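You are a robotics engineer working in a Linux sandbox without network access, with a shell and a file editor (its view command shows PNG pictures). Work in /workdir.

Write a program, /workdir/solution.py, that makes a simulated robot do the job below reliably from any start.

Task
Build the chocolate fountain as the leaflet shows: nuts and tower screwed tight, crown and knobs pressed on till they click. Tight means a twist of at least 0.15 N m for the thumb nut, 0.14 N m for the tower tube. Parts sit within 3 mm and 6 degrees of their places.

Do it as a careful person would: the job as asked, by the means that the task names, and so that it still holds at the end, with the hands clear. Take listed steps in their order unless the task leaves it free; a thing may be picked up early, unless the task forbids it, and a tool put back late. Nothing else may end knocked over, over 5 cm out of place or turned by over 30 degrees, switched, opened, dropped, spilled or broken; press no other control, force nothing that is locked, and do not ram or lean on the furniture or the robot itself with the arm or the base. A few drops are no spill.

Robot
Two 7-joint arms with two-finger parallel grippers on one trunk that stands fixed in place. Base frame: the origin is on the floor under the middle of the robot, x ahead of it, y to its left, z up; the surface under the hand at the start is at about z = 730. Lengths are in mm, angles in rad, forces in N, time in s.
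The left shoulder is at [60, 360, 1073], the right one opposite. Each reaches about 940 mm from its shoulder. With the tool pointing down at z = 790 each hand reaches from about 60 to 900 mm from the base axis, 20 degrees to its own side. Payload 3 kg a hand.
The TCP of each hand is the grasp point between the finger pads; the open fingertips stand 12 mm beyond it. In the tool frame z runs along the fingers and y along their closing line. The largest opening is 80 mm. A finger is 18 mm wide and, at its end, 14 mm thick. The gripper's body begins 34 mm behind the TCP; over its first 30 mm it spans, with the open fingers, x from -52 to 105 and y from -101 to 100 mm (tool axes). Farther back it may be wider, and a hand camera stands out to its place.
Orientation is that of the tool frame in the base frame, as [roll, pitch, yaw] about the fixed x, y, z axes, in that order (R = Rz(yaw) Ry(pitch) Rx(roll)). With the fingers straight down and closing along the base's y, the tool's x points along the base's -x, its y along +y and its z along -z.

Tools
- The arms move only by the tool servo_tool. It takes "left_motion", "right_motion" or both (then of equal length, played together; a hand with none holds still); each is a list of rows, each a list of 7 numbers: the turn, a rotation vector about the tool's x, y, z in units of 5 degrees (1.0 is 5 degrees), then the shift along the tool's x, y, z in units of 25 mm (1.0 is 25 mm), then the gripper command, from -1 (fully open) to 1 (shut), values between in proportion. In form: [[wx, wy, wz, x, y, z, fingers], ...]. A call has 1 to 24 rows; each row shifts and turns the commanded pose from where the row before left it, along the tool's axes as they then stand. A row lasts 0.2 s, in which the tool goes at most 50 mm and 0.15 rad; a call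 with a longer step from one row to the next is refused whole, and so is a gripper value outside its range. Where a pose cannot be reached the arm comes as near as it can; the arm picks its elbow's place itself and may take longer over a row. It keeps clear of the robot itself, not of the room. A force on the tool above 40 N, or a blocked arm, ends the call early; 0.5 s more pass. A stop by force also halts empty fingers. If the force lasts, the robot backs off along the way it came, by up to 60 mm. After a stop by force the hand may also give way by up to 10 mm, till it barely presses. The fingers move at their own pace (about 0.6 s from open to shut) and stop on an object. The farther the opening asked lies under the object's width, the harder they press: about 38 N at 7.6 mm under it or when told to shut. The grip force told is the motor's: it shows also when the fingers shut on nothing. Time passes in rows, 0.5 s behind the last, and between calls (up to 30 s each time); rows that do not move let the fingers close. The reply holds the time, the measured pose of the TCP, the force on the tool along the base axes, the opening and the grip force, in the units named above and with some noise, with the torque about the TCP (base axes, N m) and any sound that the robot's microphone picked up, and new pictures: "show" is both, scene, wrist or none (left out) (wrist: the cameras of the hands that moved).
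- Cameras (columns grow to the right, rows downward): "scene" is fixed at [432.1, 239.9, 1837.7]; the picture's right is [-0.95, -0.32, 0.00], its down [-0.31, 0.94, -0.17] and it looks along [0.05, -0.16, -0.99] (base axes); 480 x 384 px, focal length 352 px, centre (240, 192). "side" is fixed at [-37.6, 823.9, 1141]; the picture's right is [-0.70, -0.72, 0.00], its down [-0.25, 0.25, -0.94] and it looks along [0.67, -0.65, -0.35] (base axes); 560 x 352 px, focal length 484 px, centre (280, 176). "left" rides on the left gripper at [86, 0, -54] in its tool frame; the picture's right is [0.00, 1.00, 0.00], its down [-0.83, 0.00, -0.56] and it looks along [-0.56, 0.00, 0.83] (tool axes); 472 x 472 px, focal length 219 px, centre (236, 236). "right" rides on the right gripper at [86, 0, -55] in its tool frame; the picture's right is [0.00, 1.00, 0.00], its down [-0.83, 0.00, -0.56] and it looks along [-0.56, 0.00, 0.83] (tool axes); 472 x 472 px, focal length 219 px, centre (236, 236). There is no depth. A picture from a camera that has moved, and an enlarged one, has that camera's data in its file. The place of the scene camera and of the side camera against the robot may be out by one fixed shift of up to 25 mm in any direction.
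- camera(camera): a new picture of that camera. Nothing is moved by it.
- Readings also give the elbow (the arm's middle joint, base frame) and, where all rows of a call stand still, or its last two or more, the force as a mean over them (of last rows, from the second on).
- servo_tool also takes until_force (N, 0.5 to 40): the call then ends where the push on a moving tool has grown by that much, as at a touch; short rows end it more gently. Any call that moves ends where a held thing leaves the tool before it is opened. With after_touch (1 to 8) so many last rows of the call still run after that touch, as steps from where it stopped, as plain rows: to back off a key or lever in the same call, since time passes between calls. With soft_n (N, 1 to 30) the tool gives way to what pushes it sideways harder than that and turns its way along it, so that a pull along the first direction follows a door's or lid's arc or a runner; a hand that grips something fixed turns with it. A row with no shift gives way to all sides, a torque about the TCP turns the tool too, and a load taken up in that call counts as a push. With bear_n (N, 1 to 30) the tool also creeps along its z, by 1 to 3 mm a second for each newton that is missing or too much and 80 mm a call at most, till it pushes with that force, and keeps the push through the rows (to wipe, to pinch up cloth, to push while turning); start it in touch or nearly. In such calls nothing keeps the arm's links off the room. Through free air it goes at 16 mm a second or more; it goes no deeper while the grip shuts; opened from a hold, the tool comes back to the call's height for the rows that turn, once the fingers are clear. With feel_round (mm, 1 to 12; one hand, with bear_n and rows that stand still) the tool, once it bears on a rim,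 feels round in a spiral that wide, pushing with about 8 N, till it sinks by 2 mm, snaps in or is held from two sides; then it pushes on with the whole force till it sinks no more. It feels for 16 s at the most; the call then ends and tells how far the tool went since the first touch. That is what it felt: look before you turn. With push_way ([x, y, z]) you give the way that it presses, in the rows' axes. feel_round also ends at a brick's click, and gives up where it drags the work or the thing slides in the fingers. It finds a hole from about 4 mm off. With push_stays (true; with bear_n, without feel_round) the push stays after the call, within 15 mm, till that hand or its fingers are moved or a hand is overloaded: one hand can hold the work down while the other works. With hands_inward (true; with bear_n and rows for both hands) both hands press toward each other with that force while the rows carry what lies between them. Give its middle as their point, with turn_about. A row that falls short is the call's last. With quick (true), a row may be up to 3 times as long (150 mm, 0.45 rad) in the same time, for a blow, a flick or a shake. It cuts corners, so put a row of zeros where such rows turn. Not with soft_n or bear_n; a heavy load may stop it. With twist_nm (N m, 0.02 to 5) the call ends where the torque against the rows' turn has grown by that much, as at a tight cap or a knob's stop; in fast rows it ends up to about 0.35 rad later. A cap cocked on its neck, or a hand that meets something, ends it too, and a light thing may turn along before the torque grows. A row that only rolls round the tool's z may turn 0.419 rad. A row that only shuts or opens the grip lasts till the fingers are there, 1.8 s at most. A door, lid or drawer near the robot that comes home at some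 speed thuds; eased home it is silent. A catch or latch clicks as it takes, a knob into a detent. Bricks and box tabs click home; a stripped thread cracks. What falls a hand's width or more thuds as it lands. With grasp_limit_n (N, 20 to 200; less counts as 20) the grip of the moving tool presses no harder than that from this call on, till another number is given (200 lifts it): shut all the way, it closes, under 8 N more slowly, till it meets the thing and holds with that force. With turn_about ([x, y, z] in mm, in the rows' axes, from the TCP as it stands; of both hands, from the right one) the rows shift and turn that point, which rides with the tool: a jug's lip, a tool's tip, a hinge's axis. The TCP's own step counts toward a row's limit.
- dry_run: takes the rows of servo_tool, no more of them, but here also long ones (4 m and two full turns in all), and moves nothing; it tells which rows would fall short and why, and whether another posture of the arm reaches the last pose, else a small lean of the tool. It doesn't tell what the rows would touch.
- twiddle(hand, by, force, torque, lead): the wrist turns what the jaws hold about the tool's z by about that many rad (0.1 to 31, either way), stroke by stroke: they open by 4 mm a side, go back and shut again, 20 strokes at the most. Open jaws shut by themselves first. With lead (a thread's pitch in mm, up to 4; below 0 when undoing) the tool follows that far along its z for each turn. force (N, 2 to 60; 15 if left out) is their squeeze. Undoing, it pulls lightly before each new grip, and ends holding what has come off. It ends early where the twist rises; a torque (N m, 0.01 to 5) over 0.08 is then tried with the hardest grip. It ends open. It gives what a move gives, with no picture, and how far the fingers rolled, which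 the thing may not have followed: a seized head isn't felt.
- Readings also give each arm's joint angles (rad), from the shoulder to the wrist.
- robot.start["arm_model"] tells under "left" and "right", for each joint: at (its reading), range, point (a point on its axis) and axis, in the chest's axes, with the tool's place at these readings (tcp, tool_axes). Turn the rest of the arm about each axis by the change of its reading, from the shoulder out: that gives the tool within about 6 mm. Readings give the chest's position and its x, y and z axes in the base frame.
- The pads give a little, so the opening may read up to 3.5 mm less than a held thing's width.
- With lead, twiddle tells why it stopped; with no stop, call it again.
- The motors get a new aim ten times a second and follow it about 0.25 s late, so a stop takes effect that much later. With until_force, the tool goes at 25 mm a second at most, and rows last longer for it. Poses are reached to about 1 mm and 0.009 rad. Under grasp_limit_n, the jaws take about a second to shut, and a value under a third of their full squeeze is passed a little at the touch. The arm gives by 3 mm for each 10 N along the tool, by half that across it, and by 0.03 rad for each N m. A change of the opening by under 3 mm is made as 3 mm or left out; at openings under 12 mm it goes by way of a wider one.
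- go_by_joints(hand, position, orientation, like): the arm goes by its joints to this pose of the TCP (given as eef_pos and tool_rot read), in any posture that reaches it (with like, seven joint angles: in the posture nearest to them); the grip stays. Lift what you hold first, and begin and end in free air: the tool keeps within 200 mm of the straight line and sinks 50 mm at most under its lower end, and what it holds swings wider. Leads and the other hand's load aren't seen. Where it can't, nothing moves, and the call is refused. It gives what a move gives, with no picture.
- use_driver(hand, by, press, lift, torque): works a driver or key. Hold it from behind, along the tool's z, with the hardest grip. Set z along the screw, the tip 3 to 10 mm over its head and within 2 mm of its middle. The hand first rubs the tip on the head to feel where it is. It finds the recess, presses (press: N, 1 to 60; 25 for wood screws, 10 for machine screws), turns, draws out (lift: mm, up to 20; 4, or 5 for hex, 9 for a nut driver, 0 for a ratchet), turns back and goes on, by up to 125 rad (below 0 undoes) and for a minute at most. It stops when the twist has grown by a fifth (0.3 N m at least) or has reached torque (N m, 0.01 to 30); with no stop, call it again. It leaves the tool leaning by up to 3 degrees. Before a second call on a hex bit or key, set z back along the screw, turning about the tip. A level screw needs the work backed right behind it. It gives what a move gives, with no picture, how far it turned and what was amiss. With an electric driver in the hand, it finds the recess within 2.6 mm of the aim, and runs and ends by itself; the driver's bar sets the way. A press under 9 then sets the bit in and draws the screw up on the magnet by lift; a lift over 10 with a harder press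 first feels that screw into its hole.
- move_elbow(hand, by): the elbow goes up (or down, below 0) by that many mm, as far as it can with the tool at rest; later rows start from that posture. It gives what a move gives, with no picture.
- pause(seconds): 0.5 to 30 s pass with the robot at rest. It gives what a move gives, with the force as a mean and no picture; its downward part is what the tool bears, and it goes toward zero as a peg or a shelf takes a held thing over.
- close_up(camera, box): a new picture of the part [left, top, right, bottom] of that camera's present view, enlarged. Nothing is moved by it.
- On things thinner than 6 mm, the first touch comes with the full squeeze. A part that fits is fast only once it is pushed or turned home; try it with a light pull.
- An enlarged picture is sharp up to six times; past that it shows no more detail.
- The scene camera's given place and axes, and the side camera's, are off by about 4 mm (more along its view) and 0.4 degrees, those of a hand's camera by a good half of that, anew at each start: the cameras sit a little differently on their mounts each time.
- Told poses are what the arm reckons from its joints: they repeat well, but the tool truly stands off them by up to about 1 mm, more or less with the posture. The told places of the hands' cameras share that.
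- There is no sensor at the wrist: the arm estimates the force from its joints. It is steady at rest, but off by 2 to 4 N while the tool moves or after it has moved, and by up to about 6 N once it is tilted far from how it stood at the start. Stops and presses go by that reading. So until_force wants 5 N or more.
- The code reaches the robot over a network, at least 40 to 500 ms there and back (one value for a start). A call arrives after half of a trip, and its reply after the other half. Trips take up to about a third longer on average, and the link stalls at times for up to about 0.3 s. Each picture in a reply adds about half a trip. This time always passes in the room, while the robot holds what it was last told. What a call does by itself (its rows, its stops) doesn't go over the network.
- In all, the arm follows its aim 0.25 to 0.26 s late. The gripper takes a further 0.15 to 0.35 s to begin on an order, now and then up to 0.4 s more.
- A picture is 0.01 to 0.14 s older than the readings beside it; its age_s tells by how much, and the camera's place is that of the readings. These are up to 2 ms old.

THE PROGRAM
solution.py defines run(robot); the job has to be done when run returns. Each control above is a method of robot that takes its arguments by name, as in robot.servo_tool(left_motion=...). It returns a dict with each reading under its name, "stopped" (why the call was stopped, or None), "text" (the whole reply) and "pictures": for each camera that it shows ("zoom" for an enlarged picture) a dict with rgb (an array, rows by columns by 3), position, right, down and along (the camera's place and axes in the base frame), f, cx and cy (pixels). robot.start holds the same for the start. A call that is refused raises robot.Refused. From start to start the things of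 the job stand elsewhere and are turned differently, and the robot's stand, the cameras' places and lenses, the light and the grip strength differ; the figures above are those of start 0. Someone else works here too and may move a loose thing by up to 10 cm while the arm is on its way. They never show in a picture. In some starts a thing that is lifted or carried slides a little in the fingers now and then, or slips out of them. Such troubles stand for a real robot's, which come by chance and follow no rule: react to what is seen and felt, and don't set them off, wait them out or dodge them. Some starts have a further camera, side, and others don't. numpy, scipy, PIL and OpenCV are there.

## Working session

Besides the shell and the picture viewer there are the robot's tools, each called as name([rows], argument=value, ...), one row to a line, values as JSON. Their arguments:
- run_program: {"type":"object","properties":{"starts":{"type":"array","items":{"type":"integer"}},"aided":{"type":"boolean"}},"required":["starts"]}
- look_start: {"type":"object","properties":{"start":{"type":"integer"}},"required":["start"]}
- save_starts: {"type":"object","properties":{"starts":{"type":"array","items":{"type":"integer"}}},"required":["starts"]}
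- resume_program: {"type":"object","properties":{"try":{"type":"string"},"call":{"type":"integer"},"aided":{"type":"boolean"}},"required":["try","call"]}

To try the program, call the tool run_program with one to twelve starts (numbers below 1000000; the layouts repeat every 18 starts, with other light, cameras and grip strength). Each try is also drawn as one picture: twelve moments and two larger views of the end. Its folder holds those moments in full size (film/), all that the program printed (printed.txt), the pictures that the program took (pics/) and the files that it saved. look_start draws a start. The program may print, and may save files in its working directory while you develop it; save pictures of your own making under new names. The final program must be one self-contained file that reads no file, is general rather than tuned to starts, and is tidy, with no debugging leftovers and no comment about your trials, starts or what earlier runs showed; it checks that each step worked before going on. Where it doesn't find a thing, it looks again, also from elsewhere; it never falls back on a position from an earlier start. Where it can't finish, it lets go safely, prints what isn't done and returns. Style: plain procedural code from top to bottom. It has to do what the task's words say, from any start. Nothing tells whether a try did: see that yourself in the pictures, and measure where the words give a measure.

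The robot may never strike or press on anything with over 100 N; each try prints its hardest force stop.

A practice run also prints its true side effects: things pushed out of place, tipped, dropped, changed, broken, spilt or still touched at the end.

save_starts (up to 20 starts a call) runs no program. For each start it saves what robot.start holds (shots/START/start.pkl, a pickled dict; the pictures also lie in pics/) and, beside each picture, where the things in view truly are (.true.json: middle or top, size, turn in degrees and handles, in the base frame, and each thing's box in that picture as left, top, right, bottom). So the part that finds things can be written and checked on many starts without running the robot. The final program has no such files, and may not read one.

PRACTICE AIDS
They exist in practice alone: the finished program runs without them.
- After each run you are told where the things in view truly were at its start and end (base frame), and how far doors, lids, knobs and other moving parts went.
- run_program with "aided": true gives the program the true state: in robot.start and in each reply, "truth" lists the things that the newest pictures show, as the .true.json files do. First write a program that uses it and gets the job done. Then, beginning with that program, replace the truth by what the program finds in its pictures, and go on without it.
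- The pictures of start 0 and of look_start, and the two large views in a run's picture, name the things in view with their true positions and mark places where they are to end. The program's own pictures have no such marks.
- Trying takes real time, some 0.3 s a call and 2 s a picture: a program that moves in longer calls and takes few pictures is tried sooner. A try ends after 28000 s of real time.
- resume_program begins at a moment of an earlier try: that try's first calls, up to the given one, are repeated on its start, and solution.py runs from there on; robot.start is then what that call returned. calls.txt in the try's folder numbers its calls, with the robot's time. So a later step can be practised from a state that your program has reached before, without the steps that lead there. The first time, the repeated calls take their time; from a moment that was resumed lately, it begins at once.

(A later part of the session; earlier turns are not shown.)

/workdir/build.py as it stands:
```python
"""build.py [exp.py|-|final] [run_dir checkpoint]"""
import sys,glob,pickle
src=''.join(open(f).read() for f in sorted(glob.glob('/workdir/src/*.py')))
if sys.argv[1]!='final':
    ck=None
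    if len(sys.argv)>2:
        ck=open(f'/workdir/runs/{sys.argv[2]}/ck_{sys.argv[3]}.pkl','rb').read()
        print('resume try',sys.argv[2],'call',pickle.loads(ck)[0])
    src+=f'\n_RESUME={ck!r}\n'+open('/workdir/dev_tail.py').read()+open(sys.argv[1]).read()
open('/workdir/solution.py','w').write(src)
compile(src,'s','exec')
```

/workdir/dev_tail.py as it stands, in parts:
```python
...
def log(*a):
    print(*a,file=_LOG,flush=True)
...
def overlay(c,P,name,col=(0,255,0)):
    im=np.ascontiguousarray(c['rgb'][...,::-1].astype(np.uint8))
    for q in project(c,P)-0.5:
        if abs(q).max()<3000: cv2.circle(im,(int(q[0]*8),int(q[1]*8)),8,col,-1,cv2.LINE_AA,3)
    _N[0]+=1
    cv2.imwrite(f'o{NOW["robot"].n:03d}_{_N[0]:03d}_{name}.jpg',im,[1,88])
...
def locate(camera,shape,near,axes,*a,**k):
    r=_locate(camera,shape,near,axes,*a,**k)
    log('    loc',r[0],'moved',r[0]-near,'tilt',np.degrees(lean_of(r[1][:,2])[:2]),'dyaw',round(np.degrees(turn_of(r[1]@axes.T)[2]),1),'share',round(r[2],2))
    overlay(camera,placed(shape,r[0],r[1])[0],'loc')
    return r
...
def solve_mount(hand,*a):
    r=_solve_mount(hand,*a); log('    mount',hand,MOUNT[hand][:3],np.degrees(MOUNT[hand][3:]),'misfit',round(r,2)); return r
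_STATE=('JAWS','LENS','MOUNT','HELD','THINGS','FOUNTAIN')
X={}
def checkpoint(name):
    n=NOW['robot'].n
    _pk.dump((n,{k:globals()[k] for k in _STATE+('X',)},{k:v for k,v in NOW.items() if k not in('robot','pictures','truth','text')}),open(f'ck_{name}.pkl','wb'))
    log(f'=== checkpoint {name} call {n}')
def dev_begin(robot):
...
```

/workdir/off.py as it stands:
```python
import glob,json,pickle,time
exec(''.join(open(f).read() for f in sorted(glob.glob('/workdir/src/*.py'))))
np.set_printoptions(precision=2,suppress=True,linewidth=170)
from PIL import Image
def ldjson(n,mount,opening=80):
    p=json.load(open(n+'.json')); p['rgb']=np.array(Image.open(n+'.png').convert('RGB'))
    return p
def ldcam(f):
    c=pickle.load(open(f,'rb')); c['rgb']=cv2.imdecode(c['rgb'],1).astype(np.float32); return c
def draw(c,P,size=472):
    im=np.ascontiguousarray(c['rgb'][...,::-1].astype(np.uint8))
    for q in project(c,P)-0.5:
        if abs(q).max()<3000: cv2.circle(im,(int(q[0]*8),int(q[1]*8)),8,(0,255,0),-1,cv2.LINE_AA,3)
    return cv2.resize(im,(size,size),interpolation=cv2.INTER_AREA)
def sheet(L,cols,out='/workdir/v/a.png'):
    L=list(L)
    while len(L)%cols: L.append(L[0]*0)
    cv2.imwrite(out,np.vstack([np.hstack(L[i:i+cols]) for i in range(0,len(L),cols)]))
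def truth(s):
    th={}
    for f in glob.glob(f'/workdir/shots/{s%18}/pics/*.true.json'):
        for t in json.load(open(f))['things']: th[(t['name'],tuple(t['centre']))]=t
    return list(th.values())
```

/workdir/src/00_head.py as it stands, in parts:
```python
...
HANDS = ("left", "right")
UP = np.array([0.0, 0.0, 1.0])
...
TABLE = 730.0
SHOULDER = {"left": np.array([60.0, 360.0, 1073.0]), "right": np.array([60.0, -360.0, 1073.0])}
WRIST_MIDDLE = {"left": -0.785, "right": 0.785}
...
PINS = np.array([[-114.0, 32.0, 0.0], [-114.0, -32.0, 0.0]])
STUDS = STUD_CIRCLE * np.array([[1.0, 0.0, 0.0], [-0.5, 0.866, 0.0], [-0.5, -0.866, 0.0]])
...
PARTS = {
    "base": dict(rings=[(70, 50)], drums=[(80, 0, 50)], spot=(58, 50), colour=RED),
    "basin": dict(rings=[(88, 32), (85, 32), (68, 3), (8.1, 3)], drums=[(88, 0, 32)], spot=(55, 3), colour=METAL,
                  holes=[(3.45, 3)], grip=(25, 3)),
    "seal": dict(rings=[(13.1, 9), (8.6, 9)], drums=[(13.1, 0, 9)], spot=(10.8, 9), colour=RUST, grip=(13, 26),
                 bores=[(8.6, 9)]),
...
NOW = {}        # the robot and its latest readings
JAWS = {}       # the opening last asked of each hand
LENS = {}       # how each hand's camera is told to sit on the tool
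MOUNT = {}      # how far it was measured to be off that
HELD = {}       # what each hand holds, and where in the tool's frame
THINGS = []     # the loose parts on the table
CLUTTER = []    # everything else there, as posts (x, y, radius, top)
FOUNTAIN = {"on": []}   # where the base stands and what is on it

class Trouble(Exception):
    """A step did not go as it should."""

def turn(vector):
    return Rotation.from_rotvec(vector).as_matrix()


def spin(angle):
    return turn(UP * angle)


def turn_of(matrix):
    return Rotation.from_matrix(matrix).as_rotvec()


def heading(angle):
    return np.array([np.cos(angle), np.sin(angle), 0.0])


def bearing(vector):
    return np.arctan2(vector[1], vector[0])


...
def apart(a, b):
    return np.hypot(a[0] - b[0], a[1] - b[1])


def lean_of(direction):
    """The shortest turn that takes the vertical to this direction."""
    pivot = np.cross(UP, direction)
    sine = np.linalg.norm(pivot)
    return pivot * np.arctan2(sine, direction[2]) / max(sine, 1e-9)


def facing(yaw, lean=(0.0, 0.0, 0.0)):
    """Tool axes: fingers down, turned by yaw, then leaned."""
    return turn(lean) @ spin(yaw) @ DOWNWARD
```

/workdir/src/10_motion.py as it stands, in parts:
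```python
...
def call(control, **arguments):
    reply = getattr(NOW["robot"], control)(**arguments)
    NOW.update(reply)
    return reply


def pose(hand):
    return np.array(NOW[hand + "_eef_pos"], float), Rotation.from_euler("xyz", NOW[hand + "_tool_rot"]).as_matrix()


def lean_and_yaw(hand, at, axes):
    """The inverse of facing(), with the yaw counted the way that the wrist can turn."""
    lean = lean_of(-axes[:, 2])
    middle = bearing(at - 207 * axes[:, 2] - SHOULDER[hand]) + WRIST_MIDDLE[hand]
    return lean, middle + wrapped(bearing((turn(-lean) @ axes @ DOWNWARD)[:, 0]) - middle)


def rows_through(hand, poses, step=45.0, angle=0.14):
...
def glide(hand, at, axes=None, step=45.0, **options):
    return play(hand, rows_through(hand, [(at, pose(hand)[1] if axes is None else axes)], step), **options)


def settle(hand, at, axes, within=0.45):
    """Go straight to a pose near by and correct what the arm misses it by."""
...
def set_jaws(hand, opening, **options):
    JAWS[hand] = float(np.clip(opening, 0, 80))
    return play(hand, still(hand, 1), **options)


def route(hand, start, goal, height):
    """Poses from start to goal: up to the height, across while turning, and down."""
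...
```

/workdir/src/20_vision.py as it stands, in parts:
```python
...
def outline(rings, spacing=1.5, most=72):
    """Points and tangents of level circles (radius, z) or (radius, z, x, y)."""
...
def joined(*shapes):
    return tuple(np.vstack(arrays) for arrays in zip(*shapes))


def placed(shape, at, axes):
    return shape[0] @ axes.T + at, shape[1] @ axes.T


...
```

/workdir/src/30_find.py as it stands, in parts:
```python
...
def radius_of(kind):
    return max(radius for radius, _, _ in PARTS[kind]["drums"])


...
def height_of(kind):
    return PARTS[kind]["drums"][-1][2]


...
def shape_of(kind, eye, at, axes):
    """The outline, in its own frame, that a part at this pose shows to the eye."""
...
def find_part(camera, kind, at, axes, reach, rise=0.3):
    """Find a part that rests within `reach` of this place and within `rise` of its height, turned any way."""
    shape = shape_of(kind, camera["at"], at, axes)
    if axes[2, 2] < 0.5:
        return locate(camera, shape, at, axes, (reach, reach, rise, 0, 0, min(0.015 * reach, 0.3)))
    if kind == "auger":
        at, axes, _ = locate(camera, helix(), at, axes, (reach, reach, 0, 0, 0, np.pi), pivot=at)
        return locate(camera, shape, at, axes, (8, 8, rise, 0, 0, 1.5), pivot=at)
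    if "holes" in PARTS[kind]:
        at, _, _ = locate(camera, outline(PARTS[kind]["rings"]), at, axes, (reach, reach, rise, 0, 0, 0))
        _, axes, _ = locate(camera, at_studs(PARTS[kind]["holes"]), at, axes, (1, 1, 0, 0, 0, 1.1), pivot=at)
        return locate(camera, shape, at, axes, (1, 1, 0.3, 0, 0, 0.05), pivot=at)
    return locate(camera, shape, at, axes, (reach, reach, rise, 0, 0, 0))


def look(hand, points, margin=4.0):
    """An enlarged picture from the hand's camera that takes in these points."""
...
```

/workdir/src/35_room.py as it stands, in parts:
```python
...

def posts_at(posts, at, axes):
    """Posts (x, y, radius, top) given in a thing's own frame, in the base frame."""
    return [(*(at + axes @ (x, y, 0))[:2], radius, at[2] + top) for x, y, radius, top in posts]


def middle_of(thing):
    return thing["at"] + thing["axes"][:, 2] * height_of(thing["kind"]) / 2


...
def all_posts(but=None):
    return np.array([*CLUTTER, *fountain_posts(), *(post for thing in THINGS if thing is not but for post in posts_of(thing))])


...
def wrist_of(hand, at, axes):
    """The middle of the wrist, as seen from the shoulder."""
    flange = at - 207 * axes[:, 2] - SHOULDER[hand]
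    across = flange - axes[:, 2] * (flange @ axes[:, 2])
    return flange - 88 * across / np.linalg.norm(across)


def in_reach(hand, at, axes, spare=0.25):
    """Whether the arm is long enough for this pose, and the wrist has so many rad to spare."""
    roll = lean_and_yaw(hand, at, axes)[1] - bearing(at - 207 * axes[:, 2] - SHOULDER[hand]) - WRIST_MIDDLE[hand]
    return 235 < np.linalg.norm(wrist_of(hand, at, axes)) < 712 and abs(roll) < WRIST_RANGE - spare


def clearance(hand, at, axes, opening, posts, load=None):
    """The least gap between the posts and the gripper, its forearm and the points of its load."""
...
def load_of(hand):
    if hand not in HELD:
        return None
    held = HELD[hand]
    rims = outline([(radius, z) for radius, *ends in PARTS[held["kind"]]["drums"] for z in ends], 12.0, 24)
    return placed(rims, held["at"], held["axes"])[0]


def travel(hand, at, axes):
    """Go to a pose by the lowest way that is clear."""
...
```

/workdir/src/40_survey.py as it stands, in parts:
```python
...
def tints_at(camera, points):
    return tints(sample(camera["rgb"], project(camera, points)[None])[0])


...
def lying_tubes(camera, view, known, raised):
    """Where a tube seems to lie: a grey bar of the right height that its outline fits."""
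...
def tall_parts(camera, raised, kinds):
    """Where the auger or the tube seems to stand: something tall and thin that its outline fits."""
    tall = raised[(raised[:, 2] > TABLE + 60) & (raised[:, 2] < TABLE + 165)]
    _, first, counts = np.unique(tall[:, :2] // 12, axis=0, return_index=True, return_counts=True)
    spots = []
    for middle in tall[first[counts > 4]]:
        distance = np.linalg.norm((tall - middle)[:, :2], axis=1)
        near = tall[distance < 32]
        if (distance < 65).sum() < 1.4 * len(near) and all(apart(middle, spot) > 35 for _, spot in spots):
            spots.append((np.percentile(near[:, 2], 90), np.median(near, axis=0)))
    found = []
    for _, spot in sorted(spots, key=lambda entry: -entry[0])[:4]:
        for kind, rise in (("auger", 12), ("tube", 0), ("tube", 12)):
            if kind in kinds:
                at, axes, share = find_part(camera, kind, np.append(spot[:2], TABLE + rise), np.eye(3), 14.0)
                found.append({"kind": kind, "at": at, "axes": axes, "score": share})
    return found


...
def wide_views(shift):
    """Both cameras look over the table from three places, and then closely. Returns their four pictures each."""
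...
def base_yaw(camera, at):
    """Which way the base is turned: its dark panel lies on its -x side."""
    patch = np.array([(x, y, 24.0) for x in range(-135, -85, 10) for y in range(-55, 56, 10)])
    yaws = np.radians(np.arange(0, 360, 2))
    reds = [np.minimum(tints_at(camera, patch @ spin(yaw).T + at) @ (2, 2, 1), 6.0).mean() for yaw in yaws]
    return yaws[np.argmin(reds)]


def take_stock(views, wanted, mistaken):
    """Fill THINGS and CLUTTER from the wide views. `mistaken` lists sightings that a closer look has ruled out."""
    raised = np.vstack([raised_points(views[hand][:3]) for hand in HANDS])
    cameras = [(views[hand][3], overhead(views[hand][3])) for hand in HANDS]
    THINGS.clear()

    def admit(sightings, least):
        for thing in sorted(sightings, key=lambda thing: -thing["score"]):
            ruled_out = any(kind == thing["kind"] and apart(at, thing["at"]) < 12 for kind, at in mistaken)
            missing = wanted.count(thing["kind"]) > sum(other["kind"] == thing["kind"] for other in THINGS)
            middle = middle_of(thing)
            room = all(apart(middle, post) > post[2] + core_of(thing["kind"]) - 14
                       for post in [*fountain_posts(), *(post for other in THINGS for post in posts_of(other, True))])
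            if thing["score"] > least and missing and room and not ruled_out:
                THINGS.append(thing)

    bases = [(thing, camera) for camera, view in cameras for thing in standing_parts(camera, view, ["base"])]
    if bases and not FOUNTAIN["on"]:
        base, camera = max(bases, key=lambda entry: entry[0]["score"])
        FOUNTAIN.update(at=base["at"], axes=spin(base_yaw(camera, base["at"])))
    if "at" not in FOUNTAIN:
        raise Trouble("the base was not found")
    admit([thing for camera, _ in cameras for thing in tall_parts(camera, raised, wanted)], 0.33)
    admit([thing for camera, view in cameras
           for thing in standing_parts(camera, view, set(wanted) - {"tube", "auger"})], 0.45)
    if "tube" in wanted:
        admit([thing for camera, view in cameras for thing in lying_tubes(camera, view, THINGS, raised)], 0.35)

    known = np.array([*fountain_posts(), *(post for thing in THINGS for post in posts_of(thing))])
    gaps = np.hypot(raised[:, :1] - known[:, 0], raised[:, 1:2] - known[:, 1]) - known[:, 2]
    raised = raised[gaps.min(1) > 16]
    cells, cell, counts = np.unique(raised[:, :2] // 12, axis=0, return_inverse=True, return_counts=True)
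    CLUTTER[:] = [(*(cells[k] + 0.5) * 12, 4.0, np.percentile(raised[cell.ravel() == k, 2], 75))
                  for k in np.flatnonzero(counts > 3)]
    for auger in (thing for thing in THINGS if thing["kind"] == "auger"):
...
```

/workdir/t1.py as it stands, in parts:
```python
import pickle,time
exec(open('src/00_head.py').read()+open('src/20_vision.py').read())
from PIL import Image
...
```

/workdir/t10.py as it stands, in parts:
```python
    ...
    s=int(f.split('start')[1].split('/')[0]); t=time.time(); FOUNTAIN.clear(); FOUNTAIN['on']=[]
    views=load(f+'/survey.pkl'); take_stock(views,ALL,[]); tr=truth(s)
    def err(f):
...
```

View /workdir/v/a.png

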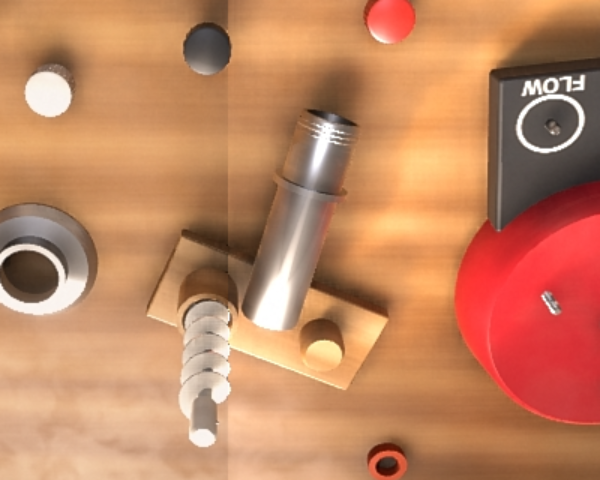

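```bash
cd /workdir; python3 - <<'E'
import re
p='src/40_survey.py'; s=open(p).read()
s=s.replace('''    admit([thing for camera, _ in cameras for thing in tall_parts(camera, raised, wanted)], 0.33)
''','''    tall = [thing for camera, _ in cameras for thing in tall_parts(camera, raised, wanted)]
    admit([thing for thing in tall if thing["kind"] == "auger"], 0.25)
''')
s=s.replace('''        admit([thing for camera, view in cameras for thing in lying_tubes(camera, view, THINGS, raised)], 0.35)''','''        admit(tall + [thing for camera, view in cameras for thing in lying_tubes(camera, view, THINGS, raised)], 0.35)''')
s=s.replace('''        for kind, rise in (("auger", 12), ("tube", 0), ("tube", 12)):
            if kind in kinds:
''','''        for kind, rise in (("auger", 12), ("tube", 0)):
            if kind in kinds and apart(spot, camera["at"]) < 450:
''')
s=s.replace('''    tall = raised[(raised[:, 2] > TABLE + 60) & (raised[:, 2] < TABLE + 165)]
''','''    tall = raised[(raised[:, 2] > TABLE + 60) & (raised[:, 2] < TABLE + 165)]
    tall = tall[np.linalg.norm((tall - camera["at"])[:, :2], axis=1) < 480]
''').replace(''' and apart(spot, camera["at"]) < 450''','')
s=s.rstrip('\n')+'''


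def survey(wanted, shift, mistaken):
    take_stock(wide_views(shift), wanted, mistaken)
    for hand in HANDS:
        park(hand)


'''
open(p,'w').write(s)
p='src/35_room.py'; s=open(p).read()
s=s.rstrip('\n')+'''


def park(hand):
    at = np.array([380.0, 520.0 * np.sign(SHOULDER[hand][1]), TABLE + 330])
    if np.linalg.norm(pose(hand)[0] - at) > 30:
        travel(hand, at, facing(0))


def make_way_for(hand):
    park(other_than(hand))


def arm_follows(hand, poses):
    """Whether the arm, by a dry run, gets to the first of these poses and on through the others."""
    way = route(hand, pose(hand), poses[0], max(poses[0][0][2], TABLE + 150))
    rows = rows_through(hand, way[len(way) // 12::len(way) // 12 + 1] + poses, 1000.0, 1.5)
    return "fall short" not in call("dry_run", **{hand + "_motion": rows})["text"]


def sight_pose(hand, point, axes, up):
    """The lowest clear place, with the tool turned so, from which the camera looks down on a point."""
    lens, posts, load = axes @ LENS[hand]["at"] * (1, 1, 0), all_posts(), load_of(hand)
    for rise in up + np.arange(0, 200, 20):
        for share in (0.8, 0.5, 0.2, 0.0):
            at = point - share * lens + rise * UP
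            if in_reach(hand, at, axes, 0.1) and clearance(hand, at, axes, JAWS[hand], posts, load) > 9:
                return at, axes
    raise Trouble("there is no room to take a close look")


'''
open(p,'w').write(s)
p='src/00_head.py'; s=open(p).read()
s=s.replace('''def turn(vector):''','''def other_than(hand):
    return HANDS[1 - HANDS.index(hand)]


def turn(vector):''')
open(p,'w').write(s)
p='dev_tail.py'; s=open(p).read()
s=s.replace("'THINGS','FOUNTAIN')","'THINGS','FOUNTAIN','CLUTTER')")
open(p,'w').write(s)
E
cat > src/50_handle.py <<'E'
# ---------------------------------------------------------------- taking parts and putting them down

def calibrate(hand):
    """Measure how the hand's camera really sits, from four views of one hub."""
    make_way_for(hand)
    plans, posts = [], all_posts()
    for thing in THINGS:
        if thing["kind"].endswith(("tier", "foot")):
            top = thing["at"] + UP * height_of(thing["kind"])
            middle = bearing(top - SHOULDER[hand]) + 0.5 * WRIST_MIDDLE[hand]
            for extra in (0, 30, 60):
                poses = [(top - facing(middle + yaw) @ (side, across, up + extra), facing(middle + yaw))
                         for yaw, side, across, up in ((0, 0, 0, 170), (-1.45, 0, 0, 55), (0, 70, 45, 55), (1.45, 0, 0, 55))]
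                if all(in_reach(hand, *each) and clearance(hand, *each, 80, posts) > 15 for each in poses):
                    plans.append((3 * extra + abs(apart(top, SHOULDER[hand]) - 550), thing, top, poses))
    if not plans:
        raise Trouble(f"the {hand} camera has nothing to be measured on")
    _, thing, top, poses = min(plans, key=lambda plan: plan[0])
    hub, views = outline([(radius, 0) for radius, _ in PARTS[thing["kind"]]["rings"][:2]]), []
    for each in poses:
        travel(hand, *each)
        camera = look(hand, hub[0] + top, 14)
        seen, _, share = locate(camera, hub, top, np.eye(3), (12, 12, 6, 0, 0, 0))
        views.append((camera, seen))
        if share < 0.5 or solve_mount(hand, views, top[2]) > 3.5:
            MOUNT[hand] = np.zeros(6)
            raise Trouble(f"the {hand} camera could not be measured")
        top = np.append(seen[:2], top[2])


def grasps(thing):
    """Ways to grip a part: the tool's place and axes, its lean, and if the grip will do for fitting the part."""
    kind, at, axes = thing["kind"], thing["at"], thing["axes"]
    height = PARTS[kind]["grip"][0]
    leans = (0.0, -0.3, 0.3, -0.55, 0.55, -0.78, 0.78)
    if axes[2, 2] < 0.5:
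        for z, flip, lean in ((z, flip, lean) for z in (58, 22, 76, 94, 112) for flip in (0, np.pi) for lean in leans):
            along = axes[:, 2] * np.cos(flip)
            across = np.cross(UP, along) / np.hypot(*along[:2])
            tool = np.column_stack([-along, across, np.cross(across, along)]) @ turn((0, lean, 0))
            yield at + axes[:, 2] * z, tool, lean, (z, flip, lean) == (58, 0, 0)
        return
    for yaw in np.radians(np.arange(0, 360, 15)):
        if kind == "basin":
            for side in (-1, 1):
                out = side * facing(yaw)[:, 1]
                yield at + 84.1 * out + height * UP, facing(yaw, 0.3 * np.cross(UP, out)), 0.0, True
            continue
        for lean in leans:
            lift = 12 * np.cos(lean) + 9 * abs(np.sin(lean)) - 12
            fits = abs(lean) < (0.1 if kind in ("thumb nut", "tube") else 0.4)
            yield at + UP * (height + lift), facing(yaw) @ turn((0, lean, 0)), lean, fits


def opening_for(kind):
    return PARTS[kind]["grip"][1] + (19 if kind == "basin" else 12)


def grip_on(thing, at, axes):
    """A part's pose in the frame of a tool that stands so."""
    return {"kind": thing["kind"], "at": (thing["at"] - at) @ axes, "axes": axes.T @ thing["axes"]}


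def tool_for(held, at, axes):
    """The tool's pose that gives a held part this pose."""
    tool = axes @ held["axes"].T
    return at - tool @ held["at"], tool


def held_pose(hand):
    at, axes = pose(hand)
    return at + axes @ HELD[hand]["at"], axes @ HELD[hand]["axes"]


def strain(hand, at, axes):
    """How much turning and stretching a pose asks of the arm."""
    yaw = lean_and_yaw(hand, at, axes)[1]
    middle = bearing(at - SHOULDER[hand]) + WRIST_MIDDLE[hand]
    stretch = max(np.linalg.norm(wrist_of(hand, at, axes)) - 660, 0) / 25
    return 0.4 * (yaw - middle) ** 2 + 0.8 * abs(yaw - lean_and_yaw(hand, *pose(hand))[1]) + stretch


def choose_grasp(thing, hands, suits):
    """The best hand and pose for gripping a part, and whether suits() accepts that grip; if not, it is a makeshift."""
    options, posts = [], all_posts(thing)
    for hand in hands:
        for at, axes, lean, fits in grasps(thing):
            if in_reach(hand, at, axes) and in_reach(hand, at + 45 * UP, axes):
                room = clearance(hand, at, axes, opening_for(thing["kind"]), posts)
                failed = sum(kind == thing["kind"] and np.linalg.norm(at - there) < 20 and np.trace(axes.T @ turned) > 2.8
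                             for kind, there, turned in FAILED)
                if room > 2.5:
                    options.append((min(room, 14) - 25 * abs(lean) - strain(hand, at, axes) - 12 * failed, hand, at, axes, fits))
    options.sort(key=lambda option: -option[0])
    for direct in (True, False):
        for _, hand, at, axes, fits in options:
            if (not direct or fits and suits(hand, grip_on(thing, at, axes))) and arm_follows(hand, [(at + 45 * UP, axes), (at, axes)]):
                return hand, at, axes, direct
    raise Trouble(f"no hand can get at the {thing['kind']}")


def inspect(hand, thing, axes):
    """Look at a loose part from close above, and note where exactly it is."""
    kind, lying = thing["kind"], thing["axes"][2, 2] < 0.5
    JAWS[hand] = 80.0
    top = middle_of(thing) + UP * (20 if lying else height_of(kind) / 2)
    travel(hand, *sight_pose(hand, top, axes, 35 + min(radius_of(kind) + 50 * lying, 70)))
    for reach in (14.0, 2.0):
        points = placed(shape_of(kind, pose(hand)[0], thing["at"], thing["axes"]), thing["at"], thing["axes"])[0]
        at, axes, share = find_part(look(hand, points, reach + 4), kind, thing["at"], thing["axes"], reach)
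        if share < (0.3 if kind in ("tube", "auger") else 0.5):
            MISTAKEN.append((kind, thing["at"]))
            raise Trouble(f"the {kind} is not where it was seen")
        thing.update(at=at, axes=axes)


def check_grip(hand):
    kind = HELD[hand]["kind"]
    if not -4.5 < NOW[hand + "_opening"] - PARTS[kind]["grip"][1] < 3 or NOW[hand + "_opening"] < 0.8:
        raise Trouble(f"the {kind} is not properly between the fingers")


def pick_up(hand, thing, at, axes):
    kind = thing["kind"]
    above = at + UP * max(thing["at"][2] + height_of(kind) * (thing["axes"][2, 2] > 0.5) + 24 - at[2], 45 * (kind == "tube"))
    JAWS[hand] = opening_for(kind)
    travel(hand, above, axes)
    settle(hand, above, axes)
    FAILED.append((kind, at, axes))
    glide(hand, at, step=6.0, until_force=9)
    if pose(hand)[0][2] > at[2] + 2.5:
        raise Trouble(f"the fingers met something on their way to the {kind}")
    settle(hand, at, axes)
    set_jaws(hand, 0)
    THINGS[:] = [other for other in THINGS if other is not thing]
    HELD[hand] = grip_on(thing, *pose(hand))
    HELD[hand]["at"][1] += grip_on(thing, at, axes)["at"][1] - HELD[hand]["at"][1]
    check_grip(hand)
    if glide(hand, at + UP * (45 if kind == "auger" else 40), step=15.0)["stopped"]:
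        raise Trouble(f"the {kind} could not be lifted")
    check_grip(hand)
    FAILED.pop()


def check_hold(hand):
    """Look at the held part, and note it if it has slid or turned in the fingers."""
    check_grip(hand)
    kind, (tool, tool_axes), (at, axes) = HELD[hand]["kind"], pose(hand), held_pose(hand)
    shape = shape_of(kind, tool + tool_axes @ LENS[hand]["at"], at, axes)
    camera = look(hand, placed(shape, at, axes)[0], 8)
    near = locate(camera, shape, at, axes, (1.5, 0.8, 0.6, 0.02, 0.04, 0.03), tool_axes, tool)
    far = locate(camera, shape, at, axes, (7, 2, 7, 0.1, 0.2, 0.2), tool_axes, tool)
    at, axes, share = far if far[2] > near[2] + 0.08 else near
    if share > 0.35:
        HELD[hand] = grip_on({"kind": kind, "at": at, "axes": axes}, tool, tool_axes)


def let_go(hand, rise=35.0):
    set_jaws(hand, NOW[hand + "_opening"] + 11)
    HELD.pop(hand, None)
    glide(hand, pose(hand)[0] + UP * rise, step=20.0)


def lower(hand, height, force=7.0, step=3.0):
    """Lower the held part to this height, or till it meets something. Returns how far short of the height it is."""
    glide(hand, pose(hand)[0] + UP * (height - held_pose(hand)[0][2]), step=step, until_force=force)
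    return held_pose(hand)[0][2] - height


def set_down(hand):
    """Put the held part on a free place on the table where both hands can get at it."""
    held, posts, options = HELD[hand], all_posts(), []
    kind, axes = held["kind"], held_pose(hand)[1]
    lying = axes[2, 2] < 0.5
    level = turn(lean_of(heading(bearing(axes[:, 2])) - 0.05 * UP)) if lying else np.eye(3)
    level = turn(turn_of(level @ turn(lean_of(axes[:, 2])).T)) @ axes
    for x, y in ((x, y) for x in range(420, 760, 20) for y in range(-260, 420, 20)):
        middle = np.array([x, y, TABLE + 20.0 * lying])
        room = (np.hypot(posts[:, 0] - x, posts[:, 1] - y) - posts[:, 2]).min() - (65 if lying else radius_of(kind))
        far = max(apart(middle, SHOULDER[each]) for each in HANDS)
        options.append((min(room, 45) - max(far - 740, 0) / 2 - apart(middle, pose(hand)[0]) / 60, middle))
    for _, middle in sorted(options, key=lambda option: -option[0])[:25]:
        turns = [spin(yaw) @ level for yaw in np.radians(np.arange(0, 360, 15))]
        things = [{"kind": kind, "at": middle - 62 * lying * axes[:, 2], "axes": axes} for axes in turns]
        for thing in sorted(things, key=lambda thing: strain(hand, *tool_for(held, thing["at"], thing["axes"]))):
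            at, axes = tool_for(held, thing["at"], thing["axes"])
            retaken = not lying or any(fits and in_reach(each, there, turned) and clearance(each, there, turned, 47, posts) > 8
                                       for there, turned, _, fits in grasps(thing) for each in HANDS)
            if (in_reach(hand, at, axes) and clearance(hand, at, axes, opening_for(kind), posts, load_of(hand)) > 5
                    and retaken and arm_follows(hand, [(at + 40 * UP, axes), (at, axes)])):
                travel(hand, at + 40 * UP, axes)
                check_grip(hand)
                glide(hand, at + 9 * UP)
                lower(hand, thing["at"][2] - 3, step=2.0)
                let_go(hand, 45.0)
                THINGS.append(thing)
                return thing
    raise Trouble(f"there is no free place for the {kind}")


def fetch(kind, suits):
    """Pick up a part in a grip that suits(); if there is none where it is, move it first. Returns the hand."""
    things = [thing for thing in THINGS if thing["kind"] == kind]
    if not things:
        raise Trouble(f"the {kind} was not found")
    thing = min(things, key=lambda thing: apart(thing["at"], (400, 0)))
    for _ in range(3):
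        hand, at, axes, _ = choose_grasp(thing, HANDS, suits)
        make_way_for(hand)
        inspect(hand, thing, axes)
        hand, at, axes, direct = choose_grasp(thing, [hand], suits)
        pick_up(hand, thing, at, axes)
        if direct:
            return hand
        thing = set_down(hand)
    raise Trouble(f"the {kind} could not be taken in a useful grip")


E
python3 - <<'E'
p='/workdir/src/00_head.py'; s=open(p).read()
s=s.replace('''FOUNTAIN = {"on": []}''','''MISTAKEN = []   # sightings that a closer look has ruled out
FAILED = []     # grips that went wrong
FOUNTAIN = {"on": []}''')
open(p,'w').write(s)
p='/workdir/src/40_survey.py'; s=open(p).read()
s=s.replace('''def take_stock(views, wanted, mistaken):
    """Fill THINGS and CLUTTER from the wide views. `mistaken` lists sightings that a closer look has ruled out."""''','''def take_stock(views, wanted):
    """Fill THINGS and CLUTTER from the wide views."""''').replace("for kind, at in mistaken)","for kind, at in MISTAKEN)").replace("def survey(wanted, shift, mistaken)","def survey(wanted, shift)").replace("wanted, mistaken)","wanted)")
open(p,'w').write(s)
p='/workdir/dev_tail.py'; s=open(p).read()
s=s.replace("'CLUTTER')","'CLUTTER','MISTAKEN','FAILED')")
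open(p,'w').write(s)
E
sed -i 's/take_stock(views,ALL,\[\])/take_stock(views,ALL)/' t10.py; python3 t10.py runs/015_start0 | cut -c1-400
```

```text
0 16 25 base yaw err -1 clutter 825 stand 26 [('auger', 1, 0.41), ('basin', 3, 0.86), ('seal', 3, 0.85), ('small ', 3, 0.84), ('foot', 10, 0.83), ('large ', 2, 0.83), ('red kn', 5, 0.81), ('white ', -1, 0.81), ('thumb ', 5, 0.81), ('thumb ', 2, 0.78), ('sleeve', 2, 0.76), ('thumb ', 5, 0.75), ('sleeve', 3, 0.74), ('crown', 2, 0.69), ('medium', 3, 0.55), ('tube', 2, 0.93)]
```

```bash
cd /workdir; python3 - <<'E'
p='src/50_handle.py'; s=open(p).read()
s=s.replace('''    HELD[hand]["at"][1] += grip_on(thing, at, axes)["at"][1] - HELD[hand]["at"][1]''','''    HELD[hand]["at"][1] = grip_on(thing, at, axes)["at"][1]''')
s=s.replace('''kind, thing["at"], thing["axes"], reach)
        if share''','''kind, thing["at"], thing["axes"], reach, 0.3 + lying * reach / 2)
        if share''')
open(p,'w').write(s)
p='src/30_find.py'; s=open(p).read()
s=s.replace('''        return locate(camera, shape, at, axes, (reach, reach, rise, 0, 0, min(0.015 * reach, 0.3)))''','''        return locate(camera, shape, at, axes, (reach, reach, rise, 0, 0.03 * rise, 0.015 * reach), spin(bearing(axes[:, 2])))''')
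open(p,'w').write(s)
p='src/40_survey.py'; s=open(p).read()
s=s.replace('''        FOUNTAIN.update(at=base["at"], axes=spin(base_yaw(camera, base["at"])))
''','''        FOUNTAIN.update(at=base["at"], axes=spin(base_yaw(camera, base["at"])))
        reds = [np.percentile(tints_at(camera, on_base(outline([(radius, 24) for radius in range(12, 21)])[0] + pin))[:, 0], 90)
                for pin in PINS]
        FOUNTAIN["pins"] = {"red knob": PINS[np.argmax(reds)], "white knob": PINS[np.argmin(reds)]}
''')
open(p,'w').write(s)
p='src/35_room.py'; s=open(p).read()
s=s.replace('''def posts_at(''','''def on_base(points):
    """Points given in the frame of the fountain's base, in the robot's frame."""
    return FOUNTAIN["at"] + np.asarray(points, float) @ FOUNTAIN["axes"].T


def posts_at(''')
open(p,'w').write(s)
E
cat > src/60_build.py <<'E'
# ---------------------------------------------------------------- fitting parts to the fountain

def marks_for(kind, place):
    """What to aim by when fitting a part: an outline in the base's frame."""
    fitted = dict(FOUNTAIN["on"])
    if kind.endswith("knob"):
        points, tangents = outline([(16.4, 24), (14.25, 24)])
        return placed(joined((points * (1, 1.11, 1), tangents * (1, 1.11, 1)), outline([(2, 35)])), place * (1, 1, 0), np.eye(3))
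    if "tube" in fitted:
        return outline([(radius, z + fitted[name][2]) for name in ("tube", "auger") if name in fitted for radius, z in PARTS[name]["rings"]])
    if kind == "tube":
        return outline([(radius, z + fitted["foot"][2]) for radius, z in PARTS["foot"]["rings"]])
    free = [stud for stud in STUDS if all(apart(stud, there) > 5 for _, there in FOUNTAIN["on"])]
    return outline([(6, 62), (1.5, 75)] + [(1.7, 69.5, x, y) for x, y, _ in free], 0.6)


def take_aim(hand, kind, place, axes):
    """Look at the fountain from above the place, with the tool turned as it will be, and note where exactly it stands."""
    marks = marks_for(kind, place)
    point = on_base(np.append(place[:2], marks[0][:, 2].max()))
    aside = 0.55 * axes @ HELD[hand]["at"] * (1, 1, 0) if kind == "basin" else 0
    travel(hand, *sight_pose(hand, point + aside, axes, 45))
    swivel = 0.08 * (np.ptp(marks[0][:, :2], axis=0).max() > 45)
    camera = look(hand, on_base(marks[0]), 14)
    at, base_axes, share = locate(camera, marks, FOUNTAIN["at"], FOUNTAIN["axes"], (10, 10, 0.3, 0, 0, swivel))
    if share < 0.45:
        raise Trouble(f"the place for the {kind} was not seen")
    FOUNTAIN.update(at=np.append(at[:2], TABLE), axes=base_axes)


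def seatings(hand, held, place, mouth):
    """Ways to bring a held part to its place: their merit, the part's turn on the base, and the height to let it go at."""
    kind, posts = held["kind"], all_posts()
    for yaw in np.radians(np.arange(0, 360, 120 if "holes" in PARTS[kind] else 15)):
        at, axes = tool_for(held, on_base(place), FOUNTAIN["axes"] @ spin(yaw))
        if not in_reach(hand, at + UP * (mouth + 12 - place[2]), axes):
            continue
        for rise in np.arange(0, mouth - place[2] - 12, 3.0) if kind.endswith(("tier", "sleeve")) else [0.0]:
            room = clearance(hand, at + UP * rise, axes, opening_for(kind), posts)
            if room > 2.5 and in_reach(hand, at + UP * rise, axes):
                yield min(room, 12) * (rise == 0) - rise / 3 - strain(hand, at, axes), spin(yaw), place[2] + rise
                break


def bring(hand, kind, place, mouth):
    """Carry the held part to just above the height at which it first meets the fountain. Returns its turn and lowest height."""
    ways = list(seatings(hand, HELD[hand], place, mouth))
    if not ways:
        raise Trouble(f"the {kind} cannot be brought to its place")
    _, turned, lowest = max(ways, key=lambda way: way[0])
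    take_aim(hand, kind, place, tool_for(HELD[hand], on_base(place), FOUNTAIN["axes"] @ turned)[1])
    check_hold(hand)
    above = on_base(np.append(place[:2], mouth + 5)), FOUNTAIN["axes"] @ turned
    travel(hand, *tool_for(HELD[hand], *above))
    check_hold(hand)
    settle(hand, *tool_for(HELD[hand], *above))
    return lowest


def begin(robot):
    NOW.update(robot.start, robot=robot)
    for hand in HANDS:
        picture, (at, axes) = robot.start["pictures"][hand], pose(hand)
        LENS[hand] = {"at": (np.array(picture["position"]) - at) @ axes, "f": picture["f"],
                      "axes": axes.T @ np.column_stack([picture["right"], picture["down"], picture["along"]]),
                      "centre": np.array([picture["cx"], picture["cy"]], float), "size": np.array(picture["rgb"].shape[1::-1], float)}
        MOUNT[hand], JAWS[hand] = np.zeros(6), 80.0


E
cat > exp_common.py <<'E'
ALL=['basin','seal','foot']+['thumb nut']*3+['tube','auger','large tier','sleeve','medium tier','sleeve','small tier','crown','red knob','white knob']
def snap(hand,at,r,name):
    c=look(hand,np.array(at,float),r); overlay(c,np.array([at],float),name)
def start(robot):
    if dev_begin(robot): return True
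    r=NOW['robot']; begin(r)
    survey(ALL,np.zeros(3)); log([(t['kind'],t['at'][:2].round().tolist(),round(float(t['score']),2)) for t in THINGS],FOUNTAIN['pins'])
    for h in HANDS: calibrate(h)
    checkpoint('cal')
def get(kind,place,mouth):
    place=np.array(place,float); log('--',kind)
    h=fetch(kind,lambda hand,held:any(seatings(hand,held,place,mouth)))
    low=bring(h,kind,place,mouth); log('   low',low,'held',HELD[h]['at'])
    return h,place,low
E
(cat exp_common.py; cat <<'E'
def run(robot):
    start(robot)
    for kind,place,mouth in (('basin',(0,0,50),75),('seal',(0,0,53),75),('foot',(0,0,53),75)):
        h,place,low=get(kind,place,mouth)
        log('   short',lower(h,TABLE+low-3)-3)
        let_go(h); FOUNTAIN['on'].append((kind,place)); snap(h,on_base(place),60,kind)
        checkpoint(kind)
    h,place,low=get('thumb nut',STUDS[0]+57*UP,70)
    checkpoint('nut')
    log('   short',lower(h,TABLE+low-3,step=2)-3)
    snap(h,on_base(place+15*UP),30,'nut')
E
) > e6.py; python3 build.py e6.py
```

```text
(no output)
```

run_program(starts=[0])

```text
start 0: the program crashed; ended at 120 s after 61 calls; force stops 0; side effects: fountain seal is still touched; picture: runs/016_start0/film.png
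truly, at the start (base frame, mm): fountain base middle [639.0, 150.0, 767.0], turned -93.0 degrees; fountain basin middle [546.0, 359.0, 746.0], turned -90.0 degrees; shaft seal middle [808.0, 211.0, 734.0], turned -132.0 degrees; tower foot middle [747.0, 308.0, 741.0], turned -159.0 degrees; auger middle [700.0, -89.0, 814.0], turned -97.0 degrees; large tier middle [717.0, 490.0, 743.0], turned -103.0 degrees; spacer sleeve middle [448.0, 507.0, 737.0], turned 115.0 degrees; medium tier middle [731.0, -229.0, 742.0], turned 170.0 degrees; spacer sleeve middle [581.0, 494.0, 737.0], turned 118.0 degrees; small tier middle [483.0, -222.0, 741.0], turned 45.0 degrees; thumb nut middle [491.0, 191.0, 745.0], turned 139.0 degrees; thumb nut middle [482.0, 239.0, 745.0], turned 177.0 degrees; thumb nut middle [485.0, -94.0, 745.0], turned 112.0 degrees; tower tube middle [563.0, -50.0, 750.0], turned 117.0 degrees; crown middle [447.0, -18.0, 745.0], turned -8.0 degrees; heat knob middle [490.0, 59.0, 739.0], turned 150.0 degrees
truly, at the end (base frame, mm): fountain base middle [639.0, 150.0, 767.0], turned -93.0 degrees; fountain basin middle [670.0, 147.0, 796.0], turned -93.0 degrees; shaft seal middle [808.0, 211.0, 735.0], turned -134.0 degrees; tower foot middle [747.0, 308.0, 741.0], turned -159.0 degrees; auger middle [700.0, -89.0, 814.0], turned -97.0 degrees; large tier middle [717.0, 490.0, 743.0], turned -103.0 degrees; spacer sleeve middle [448.0, 507.0, 737.0], turned 115.0 degrees; medium tier middle [731.0, -229.0, 742.0], turned 170.0 degrees; spacer sleeve middle [581.0, 494.0, 737.0], turned 118.0 degrees; small tier middle [483.0, -222.0, 741.0], turned 45.0 degrees; thumb nut middle [491.0, 191.0, 745.0], turned 139.0 degrees; thumb nut middle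 [482.0, 239.0, 745.0], turned 177.0 degrees; thumb nut middle [485.0, -94.0, 745.0], turned 112.0 degrees; tower tube middle [563.0, -50.0, 750.0], turned 117.0 degrees; crown middle [447.0, -18.0, 745.0], turned -8.0 degrees; heat knob middle [490.0, 59.0, 739.0], turned 150.0 degrees
Traceback (most recent call last):
  File "solution.py", line 1212, in run
    h,place,low=get(kind,place,mouth)
                ~~~^^^^^^^^^^^^^^^^^^
  File "solution.py", line 1206, in get
    h=fetch(kind,lambda hand,held:any(seatings(hand,held,place,mouth)))
  File "solution.py", line 1055, in fetch
    pick_up(hand, thing, at, axes)
    ~~~~~~~^^^^^^^^^^^^^^^^^^^^^^^
  File "solution.py", line 981, in pick_up
    check_grip(hand)
    ~~~~~~~~~~^^^^^^
  File "solution.py", line 963, in check_grip
    raise Trouble(f"the {kind} is not properly between the fingers")
<run_path>.Trouble: the seal is not properly between the fingers
```

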